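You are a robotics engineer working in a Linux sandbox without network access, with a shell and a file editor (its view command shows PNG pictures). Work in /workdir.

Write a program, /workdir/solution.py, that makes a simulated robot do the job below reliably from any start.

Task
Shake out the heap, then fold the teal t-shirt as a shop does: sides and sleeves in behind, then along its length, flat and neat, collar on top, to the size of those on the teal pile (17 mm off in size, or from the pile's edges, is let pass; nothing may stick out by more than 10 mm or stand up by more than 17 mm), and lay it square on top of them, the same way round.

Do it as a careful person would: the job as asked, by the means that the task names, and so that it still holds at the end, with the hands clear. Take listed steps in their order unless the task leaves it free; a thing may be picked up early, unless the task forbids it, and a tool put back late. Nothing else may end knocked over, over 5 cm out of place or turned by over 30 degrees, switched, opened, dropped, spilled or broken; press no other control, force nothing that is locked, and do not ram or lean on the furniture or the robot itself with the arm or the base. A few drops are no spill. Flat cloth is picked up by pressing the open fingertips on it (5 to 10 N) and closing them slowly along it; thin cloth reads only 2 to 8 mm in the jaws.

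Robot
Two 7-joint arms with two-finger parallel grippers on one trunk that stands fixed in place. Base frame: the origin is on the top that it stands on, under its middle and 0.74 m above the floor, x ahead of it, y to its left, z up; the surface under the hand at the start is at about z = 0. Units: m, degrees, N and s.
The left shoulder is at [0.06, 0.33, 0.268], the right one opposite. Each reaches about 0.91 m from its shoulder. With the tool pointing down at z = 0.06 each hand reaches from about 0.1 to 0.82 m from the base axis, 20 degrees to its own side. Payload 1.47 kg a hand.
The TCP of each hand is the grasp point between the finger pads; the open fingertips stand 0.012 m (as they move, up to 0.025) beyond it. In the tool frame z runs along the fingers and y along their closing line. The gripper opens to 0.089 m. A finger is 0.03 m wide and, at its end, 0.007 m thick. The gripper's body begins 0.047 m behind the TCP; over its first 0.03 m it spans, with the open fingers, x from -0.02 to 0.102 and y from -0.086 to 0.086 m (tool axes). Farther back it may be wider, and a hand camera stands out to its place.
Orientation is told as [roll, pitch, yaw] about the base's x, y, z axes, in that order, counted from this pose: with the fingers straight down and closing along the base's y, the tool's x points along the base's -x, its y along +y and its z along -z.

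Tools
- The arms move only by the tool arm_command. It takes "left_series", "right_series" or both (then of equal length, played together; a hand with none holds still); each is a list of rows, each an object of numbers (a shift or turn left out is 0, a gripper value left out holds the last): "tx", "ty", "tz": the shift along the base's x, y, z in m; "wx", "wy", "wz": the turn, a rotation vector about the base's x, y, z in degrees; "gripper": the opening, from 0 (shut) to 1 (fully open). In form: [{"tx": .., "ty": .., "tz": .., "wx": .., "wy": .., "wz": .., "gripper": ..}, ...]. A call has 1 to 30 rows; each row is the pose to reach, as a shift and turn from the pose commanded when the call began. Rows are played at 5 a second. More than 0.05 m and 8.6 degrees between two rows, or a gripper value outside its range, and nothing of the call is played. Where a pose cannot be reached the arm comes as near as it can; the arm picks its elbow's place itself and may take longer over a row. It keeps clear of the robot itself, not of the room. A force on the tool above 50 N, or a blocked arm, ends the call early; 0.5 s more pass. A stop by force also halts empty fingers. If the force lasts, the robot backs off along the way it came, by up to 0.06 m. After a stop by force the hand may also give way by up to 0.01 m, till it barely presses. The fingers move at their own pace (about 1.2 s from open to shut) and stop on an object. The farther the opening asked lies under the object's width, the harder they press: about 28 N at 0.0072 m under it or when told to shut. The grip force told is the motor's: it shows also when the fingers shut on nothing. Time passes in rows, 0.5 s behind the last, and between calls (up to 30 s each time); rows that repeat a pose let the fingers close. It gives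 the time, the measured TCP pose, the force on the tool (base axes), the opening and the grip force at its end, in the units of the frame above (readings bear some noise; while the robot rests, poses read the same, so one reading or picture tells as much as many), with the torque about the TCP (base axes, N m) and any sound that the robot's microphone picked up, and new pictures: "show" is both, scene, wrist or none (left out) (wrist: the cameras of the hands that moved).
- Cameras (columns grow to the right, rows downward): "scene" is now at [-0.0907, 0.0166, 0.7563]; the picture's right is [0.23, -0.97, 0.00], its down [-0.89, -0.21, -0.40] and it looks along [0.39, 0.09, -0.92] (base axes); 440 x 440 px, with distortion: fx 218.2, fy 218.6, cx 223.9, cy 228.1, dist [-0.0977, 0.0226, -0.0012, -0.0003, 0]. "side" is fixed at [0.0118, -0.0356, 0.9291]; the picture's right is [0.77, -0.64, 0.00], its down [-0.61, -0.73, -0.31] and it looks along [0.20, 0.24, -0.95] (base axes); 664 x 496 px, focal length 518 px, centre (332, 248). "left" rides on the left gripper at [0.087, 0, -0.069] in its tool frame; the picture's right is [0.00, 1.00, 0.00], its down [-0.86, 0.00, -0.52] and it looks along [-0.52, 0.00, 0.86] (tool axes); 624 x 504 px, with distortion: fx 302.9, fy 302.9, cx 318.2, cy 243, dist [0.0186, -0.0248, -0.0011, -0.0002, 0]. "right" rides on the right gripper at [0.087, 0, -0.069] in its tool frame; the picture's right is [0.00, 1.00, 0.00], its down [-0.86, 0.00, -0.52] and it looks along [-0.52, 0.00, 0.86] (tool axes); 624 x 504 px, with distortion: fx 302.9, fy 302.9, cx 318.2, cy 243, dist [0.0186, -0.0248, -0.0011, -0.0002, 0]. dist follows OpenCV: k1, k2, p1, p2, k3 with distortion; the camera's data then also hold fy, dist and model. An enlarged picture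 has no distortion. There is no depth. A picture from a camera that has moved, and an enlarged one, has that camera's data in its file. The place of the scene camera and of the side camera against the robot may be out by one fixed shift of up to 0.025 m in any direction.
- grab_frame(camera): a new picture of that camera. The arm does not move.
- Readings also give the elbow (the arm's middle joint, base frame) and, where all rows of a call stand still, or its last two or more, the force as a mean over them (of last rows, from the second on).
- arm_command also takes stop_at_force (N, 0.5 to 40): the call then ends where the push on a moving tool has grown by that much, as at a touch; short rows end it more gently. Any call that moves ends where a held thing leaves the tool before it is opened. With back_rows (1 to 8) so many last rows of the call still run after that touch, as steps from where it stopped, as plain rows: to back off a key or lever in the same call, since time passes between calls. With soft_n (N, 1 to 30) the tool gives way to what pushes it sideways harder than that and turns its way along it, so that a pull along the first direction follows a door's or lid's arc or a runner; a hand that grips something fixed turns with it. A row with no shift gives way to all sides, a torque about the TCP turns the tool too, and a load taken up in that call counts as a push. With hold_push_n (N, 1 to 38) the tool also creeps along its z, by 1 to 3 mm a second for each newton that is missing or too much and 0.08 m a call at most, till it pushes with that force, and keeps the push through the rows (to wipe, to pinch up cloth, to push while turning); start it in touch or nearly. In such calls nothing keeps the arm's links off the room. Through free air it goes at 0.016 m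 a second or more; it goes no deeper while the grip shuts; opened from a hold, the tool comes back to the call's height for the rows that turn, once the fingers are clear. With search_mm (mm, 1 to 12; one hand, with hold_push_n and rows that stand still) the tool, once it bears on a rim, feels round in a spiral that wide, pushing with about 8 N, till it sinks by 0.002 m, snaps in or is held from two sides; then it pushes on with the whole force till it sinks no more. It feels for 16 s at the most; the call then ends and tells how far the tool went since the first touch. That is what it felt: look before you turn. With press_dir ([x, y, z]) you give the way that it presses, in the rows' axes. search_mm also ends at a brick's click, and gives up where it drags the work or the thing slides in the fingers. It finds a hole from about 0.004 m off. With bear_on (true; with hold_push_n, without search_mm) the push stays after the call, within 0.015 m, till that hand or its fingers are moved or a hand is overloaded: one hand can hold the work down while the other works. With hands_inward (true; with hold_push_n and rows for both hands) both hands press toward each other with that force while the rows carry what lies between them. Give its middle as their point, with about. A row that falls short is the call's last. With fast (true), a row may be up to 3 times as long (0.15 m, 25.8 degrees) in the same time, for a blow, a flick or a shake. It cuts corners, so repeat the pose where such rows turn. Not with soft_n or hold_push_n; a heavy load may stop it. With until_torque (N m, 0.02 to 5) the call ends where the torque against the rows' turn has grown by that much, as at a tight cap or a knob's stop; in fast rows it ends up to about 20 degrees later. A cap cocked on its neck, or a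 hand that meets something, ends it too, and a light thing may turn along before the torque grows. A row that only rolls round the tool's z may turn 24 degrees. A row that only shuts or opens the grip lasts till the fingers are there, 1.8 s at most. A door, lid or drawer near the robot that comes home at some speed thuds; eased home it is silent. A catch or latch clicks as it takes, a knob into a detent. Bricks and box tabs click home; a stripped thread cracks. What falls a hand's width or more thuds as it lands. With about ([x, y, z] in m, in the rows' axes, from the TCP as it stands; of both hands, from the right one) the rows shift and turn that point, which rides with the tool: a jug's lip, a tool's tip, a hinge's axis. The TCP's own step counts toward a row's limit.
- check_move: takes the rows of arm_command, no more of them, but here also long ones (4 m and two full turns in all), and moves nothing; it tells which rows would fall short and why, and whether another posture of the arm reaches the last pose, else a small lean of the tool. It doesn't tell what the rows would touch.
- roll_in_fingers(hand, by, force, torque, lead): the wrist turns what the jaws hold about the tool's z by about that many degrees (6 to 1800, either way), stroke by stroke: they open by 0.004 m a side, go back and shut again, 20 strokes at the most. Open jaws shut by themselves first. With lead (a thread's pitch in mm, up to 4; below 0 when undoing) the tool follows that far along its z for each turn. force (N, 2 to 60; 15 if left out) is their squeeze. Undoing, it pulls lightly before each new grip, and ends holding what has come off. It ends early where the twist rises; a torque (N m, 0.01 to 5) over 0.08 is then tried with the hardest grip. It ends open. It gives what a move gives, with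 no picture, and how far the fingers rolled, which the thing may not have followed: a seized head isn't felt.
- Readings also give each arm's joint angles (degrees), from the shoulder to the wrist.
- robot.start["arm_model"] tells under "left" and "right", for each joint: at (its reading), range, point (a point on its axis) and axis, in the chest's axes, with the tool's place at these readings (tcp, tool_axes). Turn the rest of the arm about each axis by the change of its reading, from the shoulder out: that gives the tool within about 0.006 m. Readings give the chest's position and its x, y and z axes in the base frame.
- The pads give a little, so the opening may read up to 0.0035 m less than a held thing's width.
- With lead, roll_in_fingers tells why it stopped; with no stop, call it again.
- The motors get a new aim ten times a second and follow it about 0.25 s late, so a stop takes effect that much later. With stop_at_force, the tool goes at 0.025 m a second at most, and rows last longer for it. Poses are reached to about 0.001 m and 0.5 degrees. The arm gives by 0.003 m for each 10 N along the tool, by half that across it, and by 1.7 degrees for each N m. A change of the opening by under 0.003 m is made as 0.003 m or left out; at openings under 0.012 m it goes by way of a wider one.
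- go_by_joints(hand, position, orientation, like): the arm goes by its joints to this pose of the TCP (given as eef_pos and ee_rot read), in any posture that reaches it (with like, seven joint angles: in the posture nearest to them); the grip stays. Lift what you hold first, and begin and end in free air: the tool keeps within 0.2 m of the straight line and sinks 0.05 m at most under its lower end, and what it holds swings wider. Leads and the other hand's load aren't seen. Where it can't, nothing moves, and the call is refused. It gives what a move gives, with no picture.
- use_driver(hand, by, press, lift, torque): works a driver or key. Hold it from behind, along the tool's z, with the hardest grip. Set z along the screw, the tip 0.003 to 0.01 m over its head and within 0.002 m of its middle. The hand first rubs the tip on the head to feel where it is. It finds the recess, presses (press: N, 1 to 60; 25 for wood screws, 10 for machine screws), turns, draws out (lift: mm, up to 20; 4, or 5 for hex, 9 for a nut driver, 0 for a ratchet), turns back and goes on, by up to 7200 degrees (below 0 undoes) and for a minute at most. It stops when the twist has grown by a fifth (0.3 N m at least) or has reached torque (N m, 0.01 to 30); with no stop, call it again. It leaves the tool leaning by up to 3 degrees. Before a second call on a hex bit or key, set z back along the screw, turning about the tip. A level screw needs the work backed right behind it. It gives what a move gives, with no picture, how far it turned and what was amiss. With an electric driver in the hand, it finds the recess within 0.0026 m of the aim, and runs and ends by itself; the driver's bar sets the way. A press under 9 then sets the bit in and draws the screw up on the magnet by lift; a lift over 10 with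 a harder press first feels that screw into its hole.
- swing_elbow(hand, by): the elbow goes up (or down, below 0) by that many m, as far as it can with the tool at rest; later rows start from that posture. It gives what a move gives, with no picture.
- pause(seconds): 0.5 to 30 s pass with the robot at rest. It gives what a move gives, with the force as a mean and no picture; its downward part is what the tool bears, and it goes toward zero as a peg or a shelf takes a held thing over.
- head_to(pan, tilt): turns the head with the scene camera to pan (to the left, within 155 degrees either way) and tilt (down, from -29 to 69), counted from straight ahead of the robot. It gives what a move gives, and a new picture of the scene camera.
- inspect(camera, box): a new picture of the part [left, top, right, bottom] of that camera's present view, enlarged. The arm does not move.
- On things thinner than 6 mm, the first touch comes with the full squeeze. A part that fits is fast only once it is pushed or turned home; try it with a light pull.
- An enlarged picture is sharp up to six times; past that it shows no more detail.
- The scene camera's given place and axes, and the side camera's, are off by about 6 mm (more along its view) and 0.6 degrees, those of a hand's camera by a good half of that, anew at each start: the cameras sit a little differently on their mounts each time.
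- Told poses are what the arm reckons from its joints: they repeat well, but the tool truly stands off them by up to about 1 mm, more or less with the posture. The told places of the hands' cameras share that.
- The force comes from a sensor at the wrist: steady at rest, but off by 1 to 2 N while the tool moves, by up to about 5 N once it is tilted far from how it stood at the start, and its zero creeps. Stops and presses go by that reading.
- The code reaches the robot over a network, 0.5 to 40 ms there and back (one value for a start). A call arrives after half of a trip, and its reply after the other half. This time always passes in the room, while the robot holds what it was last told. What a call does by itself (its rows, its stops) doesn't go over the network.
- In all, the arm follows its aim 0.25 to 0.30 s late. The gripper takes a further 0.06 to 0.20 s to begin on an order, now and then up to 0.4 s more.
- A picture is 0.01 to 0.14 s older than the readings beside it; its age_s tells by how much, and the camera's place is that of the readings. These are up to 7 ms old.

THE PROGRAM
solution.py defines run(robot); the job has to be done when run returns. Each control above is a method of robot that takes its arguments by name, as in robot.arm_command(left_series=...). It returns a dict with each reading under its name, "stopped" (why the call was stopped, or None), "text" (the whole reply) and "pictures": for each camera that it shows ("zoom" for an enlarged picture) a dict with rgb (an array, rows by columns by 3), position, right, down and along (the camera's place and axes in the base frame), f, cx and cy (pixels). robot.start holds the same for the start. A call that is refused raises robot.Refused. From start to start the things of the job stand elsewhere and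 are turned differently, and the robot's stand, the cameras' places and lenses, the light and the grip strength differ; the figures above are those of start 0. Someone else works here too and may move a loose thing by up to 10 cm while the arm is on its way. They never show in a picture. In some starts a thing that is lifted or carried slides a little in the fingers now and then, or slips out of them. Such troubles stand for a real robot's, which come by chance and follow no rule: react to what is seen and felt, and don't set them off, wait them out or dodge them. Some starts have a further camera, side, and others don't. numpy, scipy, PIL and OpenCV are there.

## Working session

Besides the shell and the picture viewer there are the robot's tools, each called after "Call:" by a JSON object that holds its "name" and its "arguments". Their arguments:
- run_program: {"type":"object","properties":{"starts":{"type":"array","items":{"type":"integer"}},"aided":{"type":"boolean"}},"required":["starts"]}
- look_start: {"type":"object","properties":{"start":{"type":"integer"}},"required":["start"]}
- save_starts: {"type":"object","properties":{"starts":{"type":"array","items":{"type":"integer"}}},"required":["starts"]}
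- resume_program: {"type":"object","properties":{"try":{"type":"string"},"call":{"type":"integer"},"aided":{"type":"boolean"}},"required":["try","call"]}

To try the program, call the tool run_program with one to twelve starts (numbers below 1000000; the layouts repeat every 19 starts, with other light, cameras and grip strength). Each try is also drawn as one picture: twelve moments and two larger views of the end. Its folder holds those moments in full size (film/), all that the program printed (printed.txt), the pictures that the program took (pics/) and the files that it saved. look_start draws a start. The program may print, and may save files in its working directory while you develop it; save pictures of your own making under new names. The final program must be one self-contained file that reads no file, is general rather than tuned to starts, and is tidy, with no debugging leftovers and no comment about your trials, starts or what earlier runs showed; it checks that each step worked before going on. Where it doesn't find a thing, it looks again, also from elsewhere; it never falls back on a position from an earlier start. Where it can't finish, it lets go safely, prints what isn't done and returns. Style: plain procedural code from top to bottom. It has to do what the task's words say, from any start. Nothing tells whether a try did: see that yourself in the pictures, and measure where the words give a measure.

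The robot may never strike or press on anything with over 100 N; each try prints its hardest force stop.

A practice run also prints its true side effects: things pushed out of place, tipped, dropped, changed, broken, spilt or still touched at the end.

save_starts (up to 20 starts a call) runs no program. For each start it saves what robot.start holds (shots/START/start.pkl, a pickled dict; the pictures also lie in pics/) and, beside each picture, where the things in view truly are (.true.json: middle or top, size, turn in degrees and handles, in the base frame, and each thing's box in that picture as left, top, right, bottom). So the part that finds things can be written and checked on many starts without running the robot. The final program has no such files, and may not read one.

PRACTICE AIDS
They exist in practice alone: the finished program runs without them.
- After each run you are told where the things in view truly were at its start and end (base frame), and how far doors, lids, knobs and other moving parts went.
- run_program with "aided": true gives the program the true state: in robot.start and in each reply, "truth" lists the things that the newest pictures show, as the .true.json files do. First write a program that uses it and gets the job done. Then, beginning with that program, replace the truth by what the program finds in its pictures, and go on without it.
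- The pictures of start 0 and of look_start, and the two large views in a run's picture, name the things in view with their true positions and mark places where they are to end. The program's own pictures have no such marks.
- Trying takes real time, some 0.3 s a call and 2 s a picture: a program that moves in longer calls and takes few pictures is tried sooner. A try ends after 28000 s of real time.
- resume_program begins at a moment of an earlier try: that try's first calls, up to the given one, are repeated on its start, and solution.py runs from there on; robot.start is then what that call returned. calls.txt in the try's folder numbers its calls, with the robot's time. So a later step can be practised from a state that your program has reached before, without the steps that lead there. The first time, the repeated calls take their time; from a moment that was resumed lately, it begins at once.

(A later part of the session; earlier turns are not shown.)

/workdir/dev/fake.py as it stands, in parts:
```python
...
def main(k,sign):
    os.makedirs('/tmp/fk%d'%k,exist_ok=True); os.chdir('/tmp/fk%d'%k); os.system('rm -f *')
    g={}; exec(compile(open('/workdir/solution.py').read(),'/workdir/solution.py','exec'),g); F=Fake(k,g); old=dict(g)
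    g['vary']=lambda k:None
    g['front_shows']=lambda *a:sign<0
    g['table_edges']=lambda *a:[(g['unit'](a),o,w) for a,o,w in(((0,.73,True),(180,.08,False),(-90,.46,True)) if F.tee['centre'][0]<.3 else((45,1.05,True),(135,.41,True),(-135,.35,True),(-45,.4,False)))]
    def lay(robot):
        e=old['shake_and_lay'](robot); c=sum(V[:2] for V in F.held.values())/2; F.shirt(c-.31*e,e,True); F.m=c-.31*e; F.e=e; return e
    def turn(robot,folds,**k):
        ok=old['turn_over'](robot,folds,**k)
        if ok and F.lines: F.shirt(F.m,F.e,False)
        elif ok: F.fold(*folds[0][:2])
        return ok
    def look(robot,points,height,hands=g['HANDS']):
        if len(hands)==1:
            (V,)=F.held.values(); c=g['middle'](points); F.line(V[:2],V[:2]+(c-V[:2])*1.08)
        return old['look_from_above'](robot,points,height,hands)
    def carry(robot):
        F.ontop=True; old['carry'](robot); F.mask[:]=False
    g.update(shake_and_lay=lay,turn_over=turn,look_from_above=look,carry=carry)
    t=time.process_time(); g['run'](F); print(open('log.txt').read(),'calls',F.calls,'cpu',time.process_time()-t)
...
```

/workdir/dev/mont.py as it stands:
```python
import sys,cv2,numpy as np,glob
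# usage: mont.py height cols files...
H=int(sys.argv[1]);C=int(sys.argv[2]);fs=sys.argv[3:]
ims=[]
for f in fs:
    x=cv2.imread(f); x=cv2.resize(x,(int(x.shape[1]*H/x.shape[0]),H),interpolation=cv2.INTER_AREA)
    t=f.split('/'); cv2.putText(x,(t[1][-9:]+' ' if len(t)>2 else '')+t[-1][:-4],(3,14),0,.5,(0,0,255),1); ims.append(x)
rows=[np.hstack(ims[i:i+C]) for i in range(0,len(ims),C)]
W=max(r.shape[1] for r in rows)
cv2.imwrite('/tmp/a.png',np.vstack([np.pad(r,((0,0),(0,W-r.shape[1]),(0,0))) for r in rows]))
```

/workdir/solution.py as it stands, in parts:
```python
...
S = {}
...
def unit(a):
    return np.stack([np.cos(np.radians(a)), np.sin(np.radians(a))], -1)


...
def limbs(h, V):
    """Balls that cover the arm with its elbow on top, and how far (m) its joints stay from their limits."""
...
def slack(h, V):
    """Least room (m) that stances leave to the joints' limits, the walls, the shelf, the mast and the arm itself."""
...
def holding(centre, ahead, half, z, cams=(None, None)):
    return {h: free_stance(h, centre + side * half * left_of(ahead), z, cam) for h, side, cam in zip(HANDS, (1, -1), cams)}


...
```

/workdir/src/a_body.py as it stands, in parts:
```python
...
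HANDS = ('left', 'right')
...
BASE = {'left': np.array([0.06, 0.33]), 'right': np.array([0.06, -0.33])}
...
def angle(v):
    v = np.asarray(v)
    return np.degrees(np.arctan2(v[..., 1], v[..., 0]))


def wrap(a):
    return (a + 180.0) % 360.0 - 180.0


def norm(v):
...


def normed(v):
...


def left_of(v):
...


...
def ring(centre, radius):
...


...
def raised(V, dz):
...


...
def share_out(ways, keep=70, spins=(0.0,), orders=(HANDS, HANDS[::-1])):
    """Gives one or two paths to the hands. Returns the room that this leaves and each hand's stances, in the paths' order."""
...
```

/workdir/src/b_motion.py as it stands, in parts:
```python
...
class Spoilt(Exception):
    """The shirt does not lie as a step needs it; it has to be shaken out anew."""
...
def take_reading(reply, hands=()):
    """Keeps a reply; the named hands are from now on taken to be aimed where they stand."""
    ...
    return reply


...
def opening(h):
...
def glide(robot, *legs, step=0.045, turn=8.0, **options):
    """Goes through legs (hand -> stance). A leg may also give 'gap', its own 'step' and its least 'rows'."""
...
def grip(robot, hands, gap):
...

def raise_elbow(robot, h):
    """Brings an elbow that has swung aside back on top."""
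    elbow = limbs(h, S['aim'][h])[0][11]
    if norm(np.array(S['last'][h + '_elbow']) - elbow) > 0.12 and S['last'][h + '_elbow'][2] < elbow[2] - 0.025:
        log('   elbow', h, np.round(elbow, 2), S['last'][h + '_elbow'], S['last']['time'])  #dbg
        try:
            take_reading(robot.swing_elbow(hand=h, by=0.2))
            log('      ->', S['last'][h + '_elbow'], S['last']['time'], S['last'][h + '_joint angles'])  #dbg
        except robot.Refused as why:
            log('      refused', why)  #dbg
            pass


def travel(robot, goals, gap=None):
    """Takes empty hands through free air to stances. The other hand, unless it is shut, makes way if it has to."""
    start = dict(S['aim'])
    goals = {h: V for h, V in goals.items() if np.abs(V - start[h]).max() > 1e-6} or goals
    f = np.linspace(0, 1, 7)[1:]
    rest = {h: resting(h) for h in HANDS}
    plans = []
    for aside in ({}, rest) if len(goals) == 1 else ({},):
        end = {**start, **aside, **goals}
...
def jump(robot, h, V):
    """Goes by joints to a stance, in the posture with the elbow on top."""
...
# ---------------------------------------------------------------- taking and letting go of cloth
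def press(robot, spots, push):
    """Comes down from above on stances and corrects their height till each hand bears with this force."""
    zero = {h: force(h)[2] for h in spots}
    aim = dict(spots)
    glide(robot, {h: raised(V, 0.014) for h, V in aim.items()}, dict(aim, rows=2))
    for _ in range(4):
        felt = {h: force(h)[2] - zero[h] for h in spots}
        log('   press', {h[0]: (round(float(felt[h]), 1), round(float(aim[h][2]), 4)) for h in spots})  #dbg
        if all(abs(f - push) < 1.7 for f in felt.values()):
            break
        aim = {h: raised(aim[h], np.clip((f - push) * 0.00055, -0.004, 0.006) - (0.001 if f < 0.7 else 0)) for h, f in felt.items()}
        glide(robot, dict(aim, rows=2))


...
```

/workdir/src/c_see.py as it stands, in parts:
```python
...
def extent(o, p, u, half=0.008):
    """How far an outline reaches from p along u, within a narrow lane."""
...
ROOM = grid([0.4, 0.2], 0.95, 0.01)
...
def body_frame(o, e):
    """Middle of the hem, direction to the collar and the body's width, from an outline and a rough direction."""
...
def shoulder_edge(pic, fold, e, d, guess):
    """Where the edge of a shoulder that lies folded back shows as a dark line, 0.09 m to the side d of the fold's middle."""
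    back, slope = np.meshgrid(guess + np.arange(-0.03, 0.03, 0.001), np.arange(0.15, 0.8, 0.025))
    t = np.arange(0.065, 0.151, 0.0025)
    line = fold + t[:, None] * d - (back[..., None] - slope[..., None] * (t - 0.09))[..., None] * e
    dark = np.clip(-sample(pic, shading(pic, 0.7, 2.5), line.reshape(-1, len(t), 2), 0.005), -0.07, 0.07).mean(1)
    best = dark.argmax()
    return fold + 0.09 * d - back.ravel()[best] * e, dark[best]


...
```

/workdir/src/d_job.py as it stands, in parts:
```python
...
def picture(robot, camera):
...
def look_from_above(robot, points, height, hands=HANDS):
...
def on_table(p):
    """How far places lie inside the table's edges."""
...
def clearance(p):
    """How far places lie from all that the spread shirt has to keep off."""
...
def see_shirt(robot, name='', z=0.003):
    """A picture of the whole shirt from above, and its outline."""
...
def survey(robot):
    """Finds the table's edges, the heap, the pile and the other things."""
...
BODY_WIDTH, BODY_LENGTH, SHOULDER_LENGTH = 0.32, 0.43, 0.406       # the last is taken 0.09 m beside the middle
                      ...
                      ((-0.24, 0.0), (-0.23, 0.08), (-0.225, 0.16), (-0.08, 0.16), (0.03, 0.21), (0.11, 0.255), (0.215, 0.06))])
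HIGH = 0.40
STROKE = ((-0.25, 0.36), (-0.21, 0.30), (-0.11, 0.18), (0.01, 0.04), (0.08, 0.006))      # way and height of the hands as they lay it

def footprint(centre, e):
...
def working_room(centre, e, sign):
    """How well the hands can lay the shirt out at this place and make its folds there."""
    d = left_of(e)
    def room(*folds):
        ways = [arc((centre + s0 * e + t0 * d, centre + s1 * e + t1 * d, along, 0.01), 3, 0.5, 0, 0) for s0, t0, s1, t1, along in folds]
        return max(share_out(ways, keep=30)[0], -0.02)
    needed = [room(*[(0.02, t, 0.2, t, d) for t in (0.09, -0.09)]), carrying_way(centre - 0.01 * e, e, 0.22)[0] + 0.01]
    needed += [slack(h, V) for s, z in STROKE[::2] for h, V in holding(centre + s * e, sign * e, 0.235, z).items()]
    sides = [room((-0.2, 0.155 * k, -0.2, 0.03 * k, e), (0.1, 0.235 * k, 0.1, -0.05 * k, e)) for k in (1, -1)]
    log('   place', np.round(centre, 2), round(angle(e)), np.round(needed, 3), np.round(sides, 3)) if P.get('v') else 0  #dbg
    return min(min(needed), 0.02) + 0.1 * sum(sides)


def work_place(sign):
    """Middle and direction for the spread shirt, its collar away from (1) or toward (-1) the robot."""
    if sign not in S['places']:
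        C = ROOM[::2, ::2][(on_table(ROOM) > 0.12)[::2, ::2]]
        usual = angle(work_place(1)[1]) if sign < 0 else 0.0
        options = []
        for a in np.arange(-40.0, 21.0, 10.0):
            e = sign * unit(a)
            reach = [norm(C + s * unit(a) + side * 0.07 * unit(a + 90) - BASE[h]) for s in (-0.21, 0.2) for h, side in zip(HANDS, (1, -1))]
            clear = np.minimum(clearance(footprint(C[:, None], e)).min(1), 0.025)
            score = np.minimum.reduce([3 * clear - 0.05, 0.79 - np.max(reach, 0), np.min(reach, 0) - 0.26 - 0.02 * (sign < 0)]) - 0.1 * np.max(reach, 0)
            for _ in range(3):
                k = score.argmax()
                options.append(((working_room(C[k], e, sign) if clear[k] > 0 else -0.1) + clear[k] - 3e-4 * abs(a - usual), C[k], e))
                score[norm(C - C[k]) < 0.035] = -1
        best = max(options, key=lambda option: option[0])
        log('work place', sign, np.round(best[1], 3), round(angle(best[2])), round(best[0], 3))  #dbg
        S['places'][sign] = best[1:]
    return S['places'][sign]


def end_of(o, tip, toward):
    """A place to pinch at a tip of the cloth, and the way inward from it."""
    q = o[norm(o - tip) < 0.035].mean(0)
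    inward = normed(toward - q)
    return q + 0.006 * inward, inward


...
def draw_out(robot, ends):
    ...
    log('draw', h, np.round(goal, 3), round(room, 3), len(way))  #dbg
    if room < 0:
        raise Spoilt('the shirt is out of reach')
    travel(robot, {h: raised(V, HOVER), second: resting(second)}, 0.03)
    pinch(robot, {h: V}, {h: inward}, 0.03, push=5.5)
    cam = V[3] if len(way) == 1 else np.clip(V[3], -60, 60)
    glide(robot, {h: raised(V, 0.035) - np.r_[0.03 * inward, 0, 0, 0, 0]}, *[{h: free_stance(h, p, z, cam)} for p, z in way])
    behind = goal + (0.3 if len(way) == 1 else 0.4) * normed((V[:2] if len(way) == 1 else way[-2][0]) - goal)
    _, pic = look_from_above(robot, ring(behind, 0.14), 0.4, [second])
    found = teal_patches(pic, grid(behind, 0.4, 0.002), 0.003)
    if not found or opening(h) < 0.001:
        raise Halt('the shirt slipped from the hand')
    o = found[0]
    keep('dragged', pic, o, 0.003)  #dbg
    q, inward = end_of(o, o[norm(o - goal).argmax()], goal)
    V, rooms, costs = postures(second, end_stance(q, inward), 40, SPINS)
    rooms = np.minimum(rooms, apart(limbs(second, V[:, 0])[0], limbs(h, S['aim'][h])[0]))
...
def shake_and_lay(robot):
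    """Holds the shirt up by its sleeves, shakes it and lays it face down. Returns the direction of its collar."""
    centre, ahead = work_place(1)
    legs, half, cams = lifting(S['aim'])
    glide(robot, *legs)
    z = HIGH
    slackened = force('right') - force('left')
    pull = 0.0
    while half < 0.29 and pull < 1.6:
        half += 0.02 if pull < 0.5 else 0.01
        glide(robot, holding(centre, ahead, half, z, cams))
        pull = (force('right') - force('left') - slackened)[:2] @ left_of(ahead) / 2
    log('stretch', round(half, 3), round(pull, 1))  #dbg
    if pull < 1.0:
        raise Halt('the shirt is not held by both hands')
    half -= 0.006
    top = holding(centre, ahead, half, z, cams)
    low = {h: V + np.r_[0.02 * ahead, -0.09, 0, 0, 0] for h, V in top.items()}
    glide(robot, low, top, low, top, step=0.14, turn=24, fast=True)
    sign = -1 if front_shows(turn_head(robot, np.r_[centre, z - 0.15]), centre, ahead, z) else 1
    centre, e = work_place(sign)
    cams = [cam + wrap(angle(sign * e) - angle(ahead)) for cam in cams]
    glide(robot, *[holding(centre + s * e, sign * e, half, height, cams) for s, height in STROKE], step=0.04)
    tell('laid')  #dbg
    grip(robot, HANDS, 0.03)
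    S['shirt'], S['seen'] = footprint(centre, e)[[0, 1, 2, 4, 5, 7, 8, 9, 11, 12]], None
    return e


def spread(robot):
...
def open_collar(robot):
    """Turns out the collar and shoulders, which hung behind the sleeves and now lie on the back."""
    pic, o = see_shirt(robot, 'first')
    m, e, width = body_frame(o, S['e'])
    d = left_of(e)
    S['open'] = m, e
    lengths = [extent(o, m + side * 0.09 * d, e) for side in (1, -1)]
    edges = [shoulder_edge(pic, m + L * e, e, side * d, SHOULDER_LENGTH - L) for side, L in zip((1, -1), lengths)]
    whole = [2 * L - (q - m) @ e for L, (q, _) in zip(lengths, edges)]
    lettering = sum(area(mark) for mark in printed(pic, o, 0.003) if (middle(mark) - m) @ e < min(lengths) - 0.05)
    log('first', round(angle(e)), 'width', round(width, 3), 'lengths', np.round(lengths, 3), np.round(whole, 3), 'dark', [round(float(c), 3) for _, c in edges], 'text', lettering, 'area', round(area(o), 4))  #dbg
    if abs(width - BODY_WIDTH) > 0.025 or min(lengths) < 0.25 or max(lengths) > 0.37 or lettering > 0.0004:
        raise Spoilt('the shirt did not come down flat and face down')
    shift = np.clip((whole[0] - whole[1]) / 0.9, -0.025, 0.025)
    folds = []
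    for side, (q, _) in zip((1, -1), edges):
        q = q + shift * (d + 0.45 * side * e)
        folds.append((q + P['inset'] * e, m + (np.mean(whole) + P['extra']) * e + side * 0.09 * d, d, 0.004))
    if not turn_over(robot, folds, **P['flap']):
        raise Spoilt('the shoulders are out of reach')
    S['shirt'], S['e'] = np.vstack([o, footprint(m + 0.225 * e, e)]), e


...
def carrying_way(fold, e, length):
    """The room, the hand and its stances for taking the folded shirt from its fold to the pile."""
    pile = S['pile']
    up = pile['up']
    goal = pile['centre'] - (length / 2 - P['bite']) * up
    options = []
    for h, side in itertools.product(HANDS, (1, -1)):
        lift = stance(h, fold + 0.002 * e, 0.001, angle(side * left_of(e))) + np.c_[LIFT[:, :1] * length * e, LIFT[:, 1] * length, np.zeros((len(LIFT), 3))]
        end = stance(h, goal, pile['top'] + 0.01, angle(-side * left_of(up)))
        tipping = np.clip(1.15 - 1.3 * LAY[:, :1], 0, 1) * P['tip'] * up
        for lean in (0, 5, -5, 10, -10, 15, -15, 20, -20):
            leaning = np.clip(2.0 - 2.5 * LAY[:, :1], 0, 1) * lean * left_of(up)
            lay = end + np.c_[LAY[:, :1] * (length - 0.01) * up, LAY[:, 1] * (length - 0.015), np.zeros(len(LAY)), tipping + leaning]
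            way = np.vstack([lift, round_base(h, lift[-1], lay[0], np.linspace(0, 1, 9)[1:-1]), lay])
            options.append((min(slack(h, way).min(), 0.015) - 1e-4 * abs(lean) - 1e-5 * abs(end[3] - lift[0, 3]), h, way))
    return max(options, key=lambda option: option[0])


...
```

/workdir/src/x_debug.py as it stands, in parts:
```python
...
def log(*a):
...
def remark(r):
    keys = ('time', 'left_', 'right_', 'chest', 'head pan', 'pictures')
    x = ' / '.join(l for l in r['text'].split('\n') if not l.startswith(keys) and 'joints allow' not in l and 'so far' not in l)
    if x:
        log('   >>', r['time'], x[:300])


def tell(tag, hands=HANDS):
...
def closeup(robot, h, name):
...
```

View /tmp/a.png

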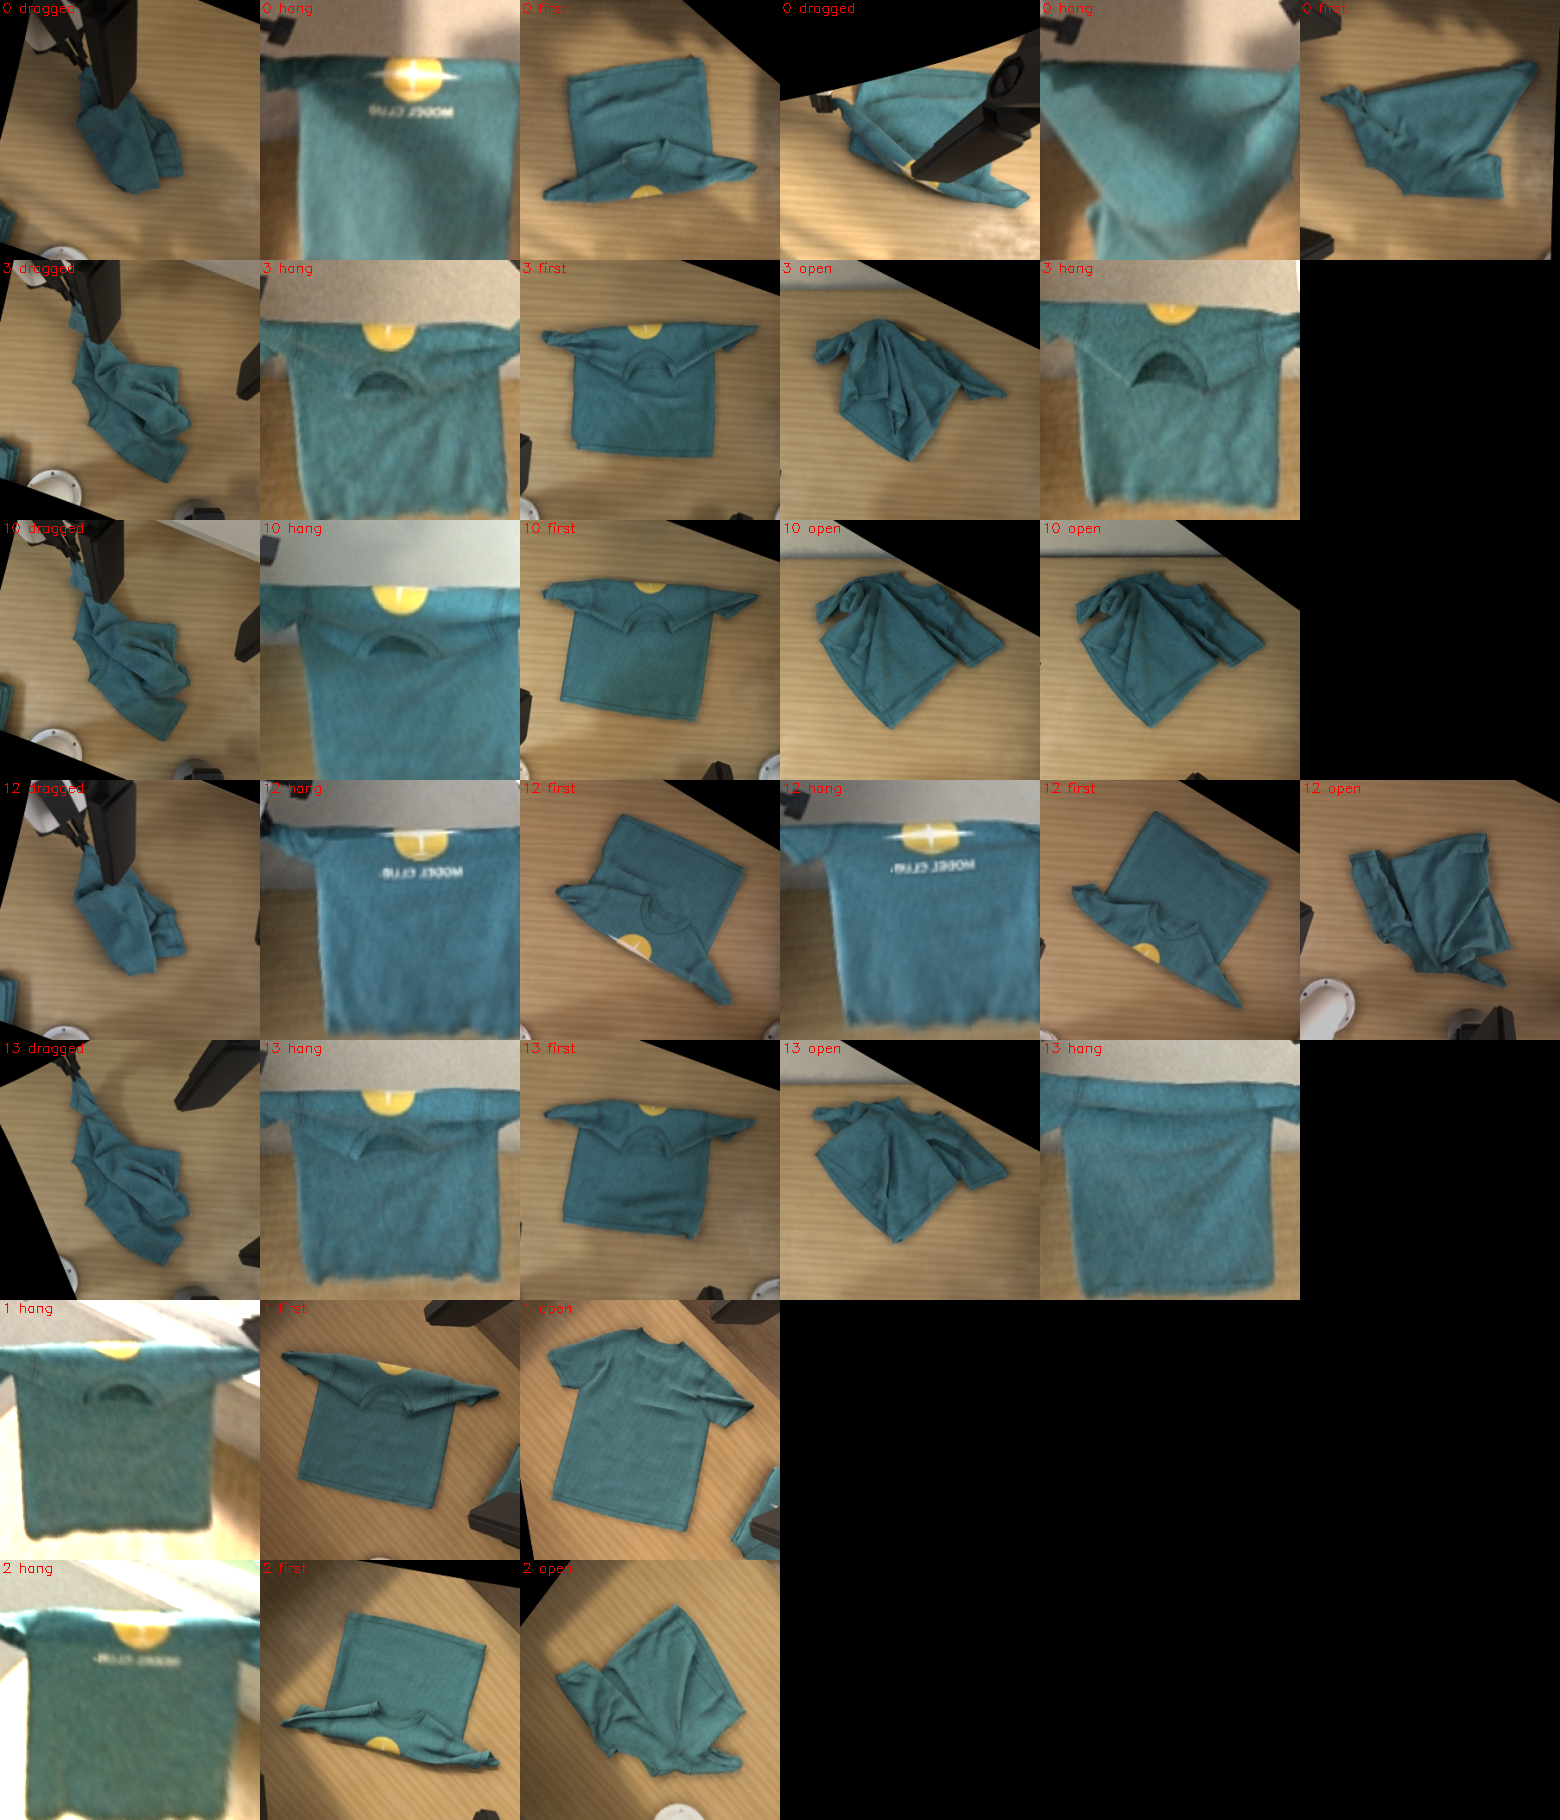

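```bash
cd /workdir
grep -v "truth" runs/018_start1/log.txt | sed -n '14,40p' | cut -c1-330; ls runs/018_start1/film; python3 dev/mont.py 400 4 runs/018_start1/film/0[2345]*
```

```text
   press {'l': (5.9, 0.002), 'r': (2.4, 0.002)}
   press {'l': (5.9, 0.0019), 'r': (3.7, 0.0)}
   press {'l': (5.9, 0.0019), 'r': (4.9, -0.0012)}
pinched t 40.2 | l [0.38, 0.312, 0.028] F5.4 gap 0.0026 q[11, -2, -8, 159, -1, 22, 14] | r [0.587, 0.262, 0.033] F5.0 gap 0.0033 q[39, 63, 12, 64, -16, 23, 3]
   >> 50.3 the left forearm leant on something, up to 60 N / stopped in row 6 (left hand): the arm was blocked; the commanded pose is now the measured one
!! Halt an arm was stopped
   >> 51.5 the left forearm leant on something, up to 57 N / stopped in row 4 (left hand): the arm was blocked (forearm on something outside); the commanded pose is now the measured one
   >> 52.6 the left forearm leant on something, up to 57 N / stopped in row 4 (left hand): the arm was blocked (forearm on something outside); the commanded pose is now the measured one
   >> 53.8 the left forearm leant on something, up to 57 N / stopped in row 4 (left hand): the arm was blocked (forearm on something outside); the commanded pose is now the measured one
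== spread 53.8
   >> 59.8 the left forearm leant on something, up to 46 N
both ends: room 0.03 {'right': [0.39, 0.1, 0.0, 70.63, 0.0, 0.0], 'left': [0.5, 0.52, 0.0, 78.63, 0.0, 0.0]}
   press {'r': (1.7, 0.002), 'l': (1.8, 0.002)}
   press {'r': (4.6, -0.0004), 'l': (4.8, -0.0003)}
pinched t 74.9 | r [0.387, 0.102, 0.027] F4.4 gap 0.004 q[55, 30, -2, 111, 2, 38, -19] | l [0.505, 0.522, 0.027] F5.4 gap 0.0043 q[-16, 22, -7, 125, 5, 32, 51]
stretch 0.25 4.4
hang top -0.029 print 0
laid t 90.3 | l [0.591, 0.557, 0.032] F0.6 gap 0.004 q[-13, 35, -11, 102, 9, 42, 54] | r [0.506, 0.075, 0.031] F0.9 gap 0.004 q[45, 39, -3, 94, 3, 45, -36]
== open_collar 92.5
first -13 width 0.318 lengths [0.306 0.308] [0.4   0.399] dark [0.07, 0.07] text 0 area 0.1017
turn over: room 0.03 {'left': ([0.494, 0.405, 0.001, 77.0, 0.0, 0.0], [0.686, 0.359, 0.004, 77.0, 0.0, 0.0]), 'right': ([0.459, 0.228, 0.001, 77.0, 4.499, 19.487], [0.645, 0.184, 0.004, 77.0, 8.998, 38.975])}
   press {'l': (5.2, 0.001), 'r': (1.9, 0.001)}
   press {'l': (6.1, 0.0), 'r': (5.4, -0.0018)}
pinched t 108.3 | l [0.497, 0.404, 0.029] F6.1 gap 0.0026 q[6, 16, -15, 134, 8, 29, 61] | r [0.463, 0.233, 0.031] F5.5 gap 0.0026 q[51, 46, 2, 89, 14, 26, -36]
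over t 112.0 | l [0.686, 0.359, 0.029] F1.9 gap 0.0026 q[6, 44, -11, 86, 10, 49, 68] | r [0.644, 0.18, 0.032] F0.4 gap 0.002 q[23, 62, 22, 71, 25, 21, -68]
== fold_sides 114.6
open -14 width 0.316 lengths [0.423 0.41 ] 0.437 sleeves [0.246 0.24 ] area 0.1409
00_0s.png
01_3s.png
02_22s.png
03_40s.png
04_51s.png
05_66s.png
06_85s.png
07_96s.png
08_108s.png
09_124s.png
10_146s.png
11_159s.png
```

View /tmp/a.png

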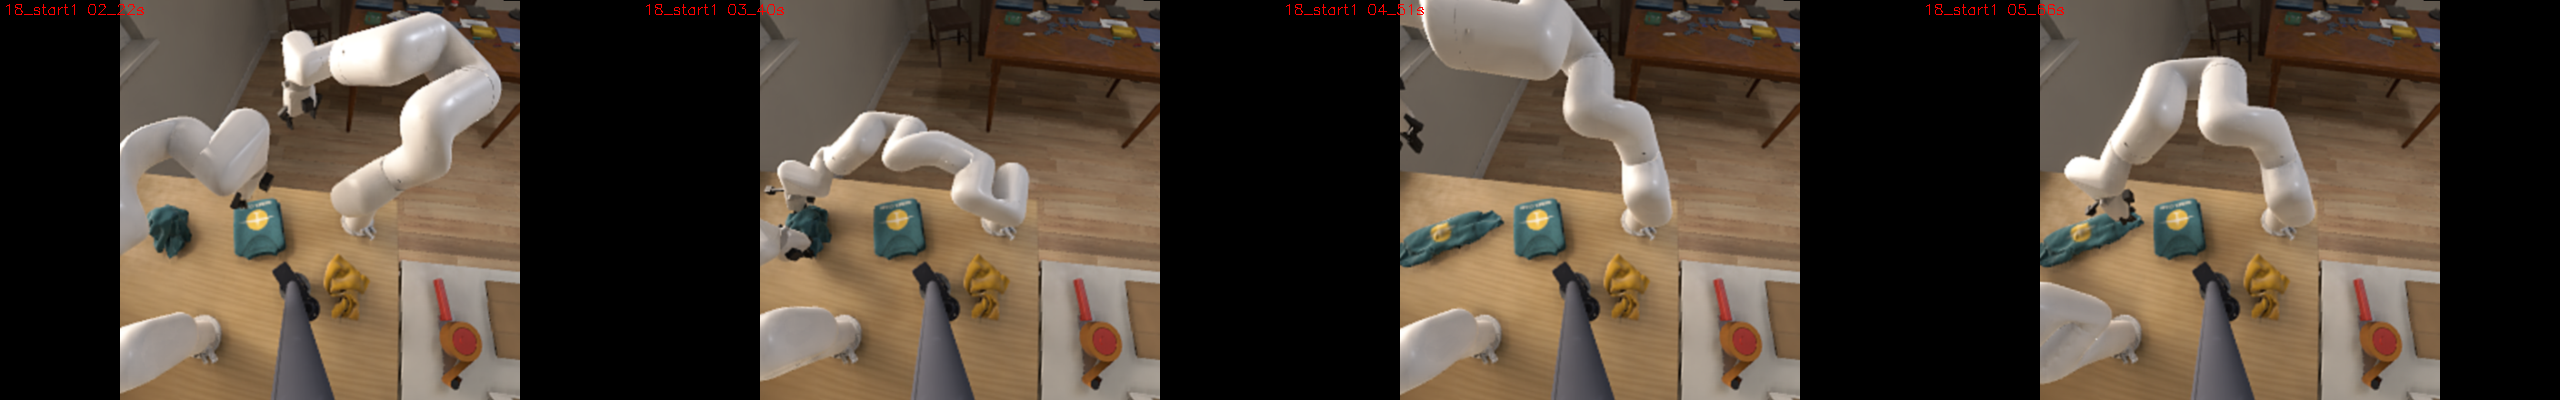

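```bash
cd /workdir && sed -n 8,30p runs/018_start1/calls.txt | tr '\n' ';'; grep -v truth runs/018_start1/log.txt | sed -n '1,13p;41,70p' | cut -c1-250; cat > /tmp/t.py <<'E'
import numpy as np,pickle
g={}; exec(open('/workdir/solution.py').read(),g); globals().update(g)
S['edges']=[(unit(a),o,w) for a,o,w in((45,1.05,True),(135,.40,True),(-135,.35,True),(-45,.4,False))]
for z in(.25,.3,.35,.4):
  for cam in(-76,):
    V=holding(np.array([.47,.33]),unit(-10),.12,z,[cam,-30])['left']; P_,j=limbs('left',V)
    print(z,np.round(V,2),round(float(slack('left',V)),3),np.round(P_[[6,7,8,10,11]],2).tolist(), np.round(P_[[6,7,8,10,11],:2]@unit(135),2))
E
python3 /tmp/t.py
```

```text
8 18.4 s grab_frame;9 19.6 s arm_command;10 19.6 s grab_frame;11 22.5 s swing_elbow;12 25.1 s arm_command;13 25.1 s grab_frame;14 31.3 s arm_command;15 32.7 s arm_command;16 33.6 s arm_command;17 34.6 s arm_command;18 40.2 s arm_command;19 45.1 s arm_command;20 46.1 s arm_command;21 46.9 s arm_command;22 47.6 s arm_command;23 48.4 s arm_command;24 50.3 s arm_command;25 51.5 s arm_command;26 52.6 s arm_command;27 53.8 s arm_command;28 59.8 s arm_command;29 59.8 s grab_frame;30 62.3 s arm_command;   edge 45 1.05 0.3 0.022
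   edge 135 0.4 0.31 0.012
   edge -135 0.35 0.32 0.022
   edge -45 0.4 -0.08 0.031
shirt [array([ 0.29, -0.02]), array([0.51, 0.27])] [np.True_, np.False_] 45 [-0.08866667 -0.11866667]
pile {'centre': [0.263, -0.013], 'up': [-0.904, 0.427], 'length': 0.224, 'width': 0.18, 'top': 0.04, 'disc': [0.287, -0.024]} 154.7
relief pile median 0.038 p95 0.042 p99.5 0.043
pile {'centre': [0.261, -0.013], 'up': [-0.906, 0.424], 'length': 0.228, 'width': 0.181, 'top': 0.036, 'disc': [0.285, -0.024]} 154.9
== spread 19.6
   elbow left [0.07 0.31 0.56] [-0.102, 0.213, 0.4881] 19.6
      -> [0.038, 0.2951, 0.5631] 22.5 [18.9, -8.3, 50.7, 118.8, -12.1, 70.1, 104.3]
work place 1 [0.47 0.33] -10 0.042
both ends: room 0.018 {'left': [0.38, 0.31, 0.0, 10.17, 0.0, 0.0], 'right': [0.59, 0.26, 0.0, 51.98, 18.48, 23.63]}
turn over: room -0.359 {'right': ([0.331, 0.508, 0.001, -13.5, 19.447, -4.669], [0.302, 0.385, 0.008, -13.5, 0.0, -0.0]), 'left': ([0.641, 0.514, 0.001, -13.5, 0.0, -0.0], [0.575, 0.239, 0.01, -13.5, 0.0, -0.0])}
turn over: room 0.03 {'left': ([0.331, 0.508, 0.001, -13.5, -19.447, 4.669], [0.302, 0.385, 0.008, -13.5, -19.447, 4.669])}
   press {'l': (1.1, 0.001)}
   press {'l': (9.0, -0.0022)}
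   press {'l': (7.3, -0.0011)}
pinched t 128.4 | l [0.327, 0.509, 0.03] F6.8 gap 0.0033 q[22, 10, -48, 146, -7, 43, -34]
over t 130.8 | l [0.296, 0.386, 0.037] F1.2 gap 0.0033 q[34, -7, -43, 158, -17, 47, -8]
turn over: room 0.03 {'left': ([0.641, 0.514, 0.001, -13.5, 0.0, -0.0], [0.575, 0.239, 0.01, -13.5, 0.0, -0.0])}
   press {'l': (0.7, 0.001)}
   press {'l': (3.3, -0.0025)}
   press {'l': (7.0, -0.0045)}
pinched t 140.6 | l [0.642, 0.513, 0.024] F8.0 gap 0.0 q[8, 46, -32, 91, 30, 50, -48]
   press {'l': (0.1, 0.001)}
   press {'l': (7.1, -0.004)}
pinched t 145.9 | l [0.642, 0.508, 0.025] F8.4 gap 0.0 q[7, 46, -31, 91, 29, 50, -48]
   press {'l': (0.3, 0.001)}
   press {'l': (7.5, -0.004)}
pinched t 151.2 | l [0.642, 0.505, 0.026] F8.1 gap 0.0 q[8, 46, -32, 91, 30, 50, -48]
!! Halt the fingers did not get hold of the cloth
end t 158.8 | l [0.377, 0.513, 0.226] F0.6 gap 0.0884 q[16, -32, -41, 140, -24, 61, 20] | r [0.425, -0.35, 0.225] F0.9 gap 0.0888 q[3, -24, -5, 142, -2, 56, 2]
0.25 [  0.49   0.45   0.25 -76.     0.     0.  ] 0.034 [[0.49, 0.45, 0.51], [0.42, 0.43, 0.52], [0.34, 0.41, 0.55], [0.17, 0.36, 0.61], [0.08, 0.34, 0.56]] [-0.03  0.01  0.05  0.13  0.18]
0.3 [  0.49   0.45   0.3  -76.    -5.79  -1.59] 0.026 [[0.51, 0.45, 0.56], [0.44, 0.43, 0.58], [0.36, 0.41, 0.59], [0.18, 0.36, 0.63], [0.1, 0.34, 0.56]] [-0.04 -0.    0.04  0.13  0.17]
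0.35 [  0.49   0.45   0.35 -76.   -11.57  -3.17] 0.027 [[0.54, 0.46, 0.61], [0.47, 0.44, 0.63], [0.38, 0.42, 0.63], [0.21, 0.37, 0.63], [0.14, 0.35, 0.55]] [-0.05 -0.02  0.03  0.12  0.15]
0.4 [  0.49   0.45   0.4  -76.   -13.5   -3.7 ] 0.03 [[0.55, 0.46, 0.66], [0.48, 0.44, 0.68], [0.39, 0.42, 0.67], [0.22, 0.37, 0.63], [0.17, 0.36, 0.54]] [-0.06 -0.02  0.02  0.11  0.14]
```

```bash
cd /workdir && python3 - <<'E'
p='src/d_job.py'
s=open(p).read()
a=s.index("def work_place(sign):"); b=s.index("def end_of(")
s=s[:a]+'''def work_place(sign):
    """Middle and direction for the spread shirt, its collar away from (1) or toward (-1) the robot."""
    if sign not in S['places']:
        C = ROOM[::2, ::2][(on_table(ROOM) > 0.12)[::2, ::2]]
        usual = angle(work_place(1)[1]) if sign < 0 else 0.0
        options = []
        for a in np.arange(-40.0, 21.0, 10.0):
            e = sign * unit(a)
            reach = [norm(C + s * e + side * 0.07 * unit(a + 90) - BASE[h]) for s in (-0.225, 0.23) for h, side in zip(HANDS, (1, -1))]
            clear = clearance(footprint(C[:, None], e)).min(1)
            score = np.minimum(clear, 0.015) + np.minimum(np.min(reach, 0) - 0.3, 0) * 0.2 - 0.1 * np.maximum(np.max(reach, 0), 0.72) - 2e-4 * abs(a - usual)
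            for _ in range(3):
                k = np.argmax(score + 0.01 * clear)
                options.append((score[k], C[k], e))
                score[norm(C - C[k]) < 0.035] = -1
        best = None
        for bound, centre, e in sorted(options, key=lambda option: -option[0]):
            if best is None or bound > best[0] + 0.003:
                score = bound + working_room(centre, e, sign)
                best = (score, centre, e) if best is None or score > best[0] else best
        log('work place', sign, np.round(best[1], 3), round(angle(best[2])), round(best[0], 3))  #dbg
        S['places'][sign] = best[1:]
    return S['places'][sign]


'''+s[b:]
s=s.replace("    return min(min(needed), 0.02) + 0.1 * sum(sides)","    return min(min(needed) - 0.018, 0) + 0.003 * sum(side > 0.01 for side in sides) - 0.006")
s=s.replace('"""How well the hands can lay the shirt out at this place and make its folds there."""','"""How much room (below 0) the hands lack to lay the shirt out at this place and make its folds there."""')
s=s.replace("(0.02, t, 0.2, t, d) for t in (0.09, -0.09)","(0.0, t, 0.22, t, d) for t in (0.1, -0.1)")
s=s.replace("HIGH = 0.40","HIGH = 0.37").replace("STROKE = ((-0.25, 0.36),","STROKE = ((-0.245, 0.35),")
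s=s.replace("np.r_[0.02 * ahead, -0.09, 0, 0, 0]","np.r_[0.02 * ahead, -0.07, 0, 0, 0]")
s=s.replace("for lean in (0, 5, -5, 10, -10, 15, -15, 20, -20):\n","for lean in (0, 7, -7, 14, -14, 21, -21):\n            if options and max(option[0] for option in options) > 0.013 - 1e-4 * abs(lean):\n                break\n")
s=s.replace("look_from_above(robot, ring(behind, 0.14), 0.4, [second])","look_from_above(robot, ring(behind, 0.17), 0.42, [second])")
open(p,'w').write(s)

p='src/b_motion.py'
s=open(p).read()
a=s.index("def raise_elbow("); b=s.index("def travel(")
s=s[:a]+'''def raise_elbow(robot, h):
    """Brings an elbow that has swung aside back on top, if the hand is high enough for that."""
    V = S['aim'][h]
    if norm(np.array(S['last'][h + '_elbow']) - limbs(h, V)[0][11]) > 0.08 and V[2] > 0.15 and slack(h, V) > 0.01:
        log('   elbow', h, np.round(limbs(h, V)[0][11], 2), S['last'][h + '_elbow'], S['last']['time'])  #dbg
        try:
            jump(robot, h, V)
            log('      ->', S['last'][h + '_elbow'], S['last']['time'], S['last'][h + '_joint angles'])  #dbg
        except robot.Refused as why:
            log('      refused', why)  #dbg
            pass
        S['aim'][h][3] = V[3] + wrap(S['aim'][h][3] - V[3])


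'''+s[b:]
s=s.replace("if all(abs(f - push) < 1.7 for f in felt.values()):","if all(abs(f - push) < tolerance for f in felt.values()):").replace("def press(robot, spots, push):","def press(robot, spots, push, tolerance=1.7):")
open(p,'w').write(s)

p='src/c_see.py'
s=open(p).read()
s=s.replace("    return fold + 0.09 * d - back.ravel()[best] * e, dark[best]","    return fold + 0.09 * d - back.ravel()[best] * e, normed(d + slope.ravel()[best] * e), dark[best]")
open(p,'w').write(s)
p='src/d_job.py'
s=open(p).read()
s=s.replace("for L, (q, _) in zip(lengths, edges)]","for L, (q, _, _) in zip(lengths, edges)]").replace("for _, c in edges]","for _, _, c in edges]").replace("for side, (q, _) in zip((1, -1), edges):","for side, (q, _, _) in zip((1, -1), edges):")
open(p,'w').write(s)
p='src/x_debug.py'
s=open(p).read()
s=s.replace("log('   >>', r['time'], x[:300])","log('   >>', r['time'], x[:300], [(r[h + '_elbow'], r[h + '_eef_pos']) for h in HANDS] if r['stopped'] else '')")
open(p,'w').write(s)
E
cat > src/t_flap.py <<'E'


VARIANTS = [('across', .03, 4.5, .002, 0), ('along', .024, 5, .008, 0), ('across', .024, 5, .016, 0), ('along', .03, 5, .003, 0),
            ('across', .03, 5.5, .002, 4), ('along', .02, 6.5, .008, 0), ('across', .034, 3.5, .004, 0), ('along', .03, 3.5, .012, 0)]


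def flap_test(robot, n):
    pic, o = see_shirt(robot, 'first')
    m, e, width = body_frame(o, S['e'])
    d = left_of(e)
    S['open'] = m, e
    lengths = [extent(o, m + side * 0.09 * d, e) for side in (1, -1)]
    edges = [shoulder_edge(pic, m + L * e, e, side * d, SHOULDER_LENGTH - L) for side, L in zip((1, -1), lengths)]
    log('first', round(angle(e)), 'width', round(width, 3), np.round(lengths, 3), [round(float(c), 3) for _, _, c in edges])
    if abs(width - BODY_WIDTH) > 0.025 or min(lengths) < 0.25:
        raise Spoilt('bad lay')
    for r, shifts in enumerate(((-0.015, 0.035), (0.04, -0.015))):
        mode, gap, push, inset, tilt = VARIANTS[(n + r) % len(VARIANTS)]
        ways, normals = [], []
        for (q, u, _), shift in zip(edges, shifts):
            inward = left_of(u) * np.sign(left_of(u) @ e)
            p = q + shift * u + inset * inward
            normals.append(inward)
            ways.append(np.array([[p[0], p[1], 0.003, angle(u if mode == 'across' else inward), *(-tilt * inward)]]))
        room, V = share_out(ways)
        log('TEST', mode, gap, push, inset, tilt, 'room', round(room, 3), {h: np.round(v[0], 3).tolist() for h, v in V.items()}, 'e', np.round(e, 3).tolist())
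        if room < 0:
            continue
        spots = {h: v[0] for h, v in V.items()}
        travel(robot, {h: raised(v, 0.04) for h, v in spots.items()}, gap)
        press(robot, spots, push, 1.0)
        grip(robot, spots, 0.0)
        tell('pinched', list(spots))
        low = dict(S['aim'])
        for h in spots:
            picture(robot, h)
        glide(robot, dict({h: low[h] + np.r_[0.012 * e, 0.035, 0, 0, 0] for h in spots}, rows=3))
        log('RESULT', {h: opening(h) for h in spots})
        for h in spots:
            closeup(robot, h, 'v%d_%s' % ((n + r) % len(VARIANTS), h[0]))
        glide(robot, dict({h: low[h] + np.r_[-0.004 * e, 0.006, 0, 0, 0] for h in spots}, rows=2))
        glide(robot, dict({h: low[h] + np.r_[-0.004 * e, 0.006, 0, 0, 0] for h in spots}, gap=0.03, rows=3), {h: raised(low[h], 0.06) for h in spots})
    S['seen'] = None


def work(robot):
    S.update(aim={}, model=robot.start['arm_model'], chest=robot.start['chest position'], edges=[], seen=None, places={})
    take_reading(robot.start, HANDS)
    survey(robot)
    for k in range(2):
        log('== spread', S['last']['time'])
        spread(robot)
        flap_test(robot, P['n'] + 2 * k)


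P = dict(tip=35, bite=0.013)


def vary(k):
    P['n'] = {0: 0, 5: 4, 6: 2, 9: 6, 3: 1, 10: 5, 2: 3, 1: 7}[k]
E
cat > mk.sh <<'E'
cat src/a_body.py src/b_motion.py src/c_see.py src/d_job.py src/x_debug.py src/${1:-t}.py > solution.py
E
sh mk.sh; for a in "12 -1" "1 -1" ; do echo "#### $a"; python3 dev/fake.py $a | cut -c1-170 | grep "work place\|cpu\|ROOM\|Error\|!!\|line"; done; sh mk.sh t_flap; sed -i "s/g\['vary'\]=lambda k:None/g['vary']=lambda k:g['P'].update(n=0)/" dev/fake.py;  python3 dev/fake.py 12 -1 | cut -c1-200 | tail -22
```

```text
#### 12 -1
work place 1 [ 0.43 -0.01] 0 -0.059
work place -1 [ 0.35 -0.05] 170 -0.077
      ROOM [-0.005  0.012  0.02 ] 65.00000000000001 ['work', 'open_collar', 'turn', 'turn_over', 'glide']
      ROOM [0.    0.005 0.02 ] 66.90000000000002 ['see_shirt', 'look', 'look_from_above', 'travel', 'glide']
      ROOM [ 0.022 -0.003  0.02 ] 110.90000000000005 ['work', 'fold_length', 'turn', 'turn_over', 'glide']
      ROOM [ 0.022 -0.005  0.032] 112.80000000000005 ['see_shirt', 'look', 'look_from_above', 'travel', 'glide']
 calls 72 cpu 8.250692602
#### 1 -1
work place 1 [0.49 0.29] -30 -0.071
      ROOM [0.043 0.025 0.   ] 22.9 ['work', 'spread', 'lay', 'shake_and_lay', 'glide']
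work place -1 [0.49 0.29] 140 -0.067
 calls 77 cpu 6.2054357620000005
   press {'r': (5.0, 0.0022), 'l': (5.0, 0.0022)}
pinched t 71.8 | r [0.28, -0.159, 0.03] F4.9860000000000015 gap 0.0035 q[7, 14, 30, 90, -7, 77, -141] | l [0.343, 0.025, 0.027] F4.9860000000000015 gap 0.0035 q[54, -47, -31, 131, -22, 90, -148]
RESULT {'right': 0.0035, 'left': 0.0035}
== spread 75.3
both ends: room 0.03 {'right': [0.22, -0.26, 0.0, 45.07, -21.19, -21.24], 'left': [0.3, 0.19, 0.0, -94.63, 0.81, 9.97]}
   press {'r': (5.4, 0.002), 'l': (5.4, 0.002)}
pinched t 81.9 | r [0.221, -0.261, 0.031] F5.391523531653455 gap 0.0035 q[7, 14, 30, 90, -7, 77, -141] | l [0.3, 0.203, 0.029] F5.4084764683464766 gap 0.0035 q[54, -47, -31, 131, -22, 90, -148]
stretch 0.25 4.4
laid t 93.9 | l [0.314, 0.204, 0.031] F0.038483914937228046 gap 0.0035 q[54, -47, -31, 131, -22, 90, -148] | r [0.224, -0.279, 0.035] F-0.038483914937228046 gap 0.0035 q[7, 14, 30, 90, -7, 77, -141]
first 170 width 0.32 [0.33 0.33] [0.062, 0.066]
TEST across 0.024 5 0.016 0 room 0.011 {'right': [0.312, -0.114, 0.003, 52.301, 0.0, 0.0], 'left': [0.32, 0.07, 0.003, 107.699, 3.04, -9.527]} e [-0.985, 0.174]
   press {'r': (3.6, 0.003), 'l': (3.6, 0.003)}
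   press {'r': (5.0, 0.0022), 'l': (5.0, 0.0022)}
pinched t 104.7 | r [0.312, -0.114, 0.027] F4.9860000000000015 gap 0.0035 q[7, 14, 30, 90, -7, 77, -141] | l [0.324, 0.06, 0.029] F4.9860000000000015 gap 0.0035 q[54, -47, -31, 131, -22, 90, -148]
RESULT {'right': 0.0035, 'left': 0.0035}
TEST along 0.03 5 0.003 0 room 0.03 {'right': [0.289, -0.165, 0.003, -37.699, -7.912, 6.115], 'left': [0.348, 0.027, 0.003, 17.699, 0.0, 0.0]} e [-0.985, 0.174]
   press {'r': (3.6, 0.003), 'l': (3.6, 0.003)}
   press {'r': (5.0, 0.0022), 'l': (5.0, 0.0022)}
pinched t 113.8 | r [0.28, -0.159, 0.029] F4.9860000000000015 gap 0.0035 q[7, 14, 30, 90, -7, 77, -141] | l [0.348, 0.027, 0.027] F4.985999999999995 gap 0.0035 q[54, -47, -31, 131, -22, 90, -148]
RESULT {'right': 0.0035, 'left': 0.0035}
end t 117.3 | l [0.348, 0.027, 0.087] F0.0 gap 0.03 q[54, -47, -31, 131, -22, 90, -148] | r [0.28, -0.159, 0.089] F0.0 gap 0.03 q[7, 14, 30, 90, -7, 77, -141]
 calls 67 cpu 6.176734048
```

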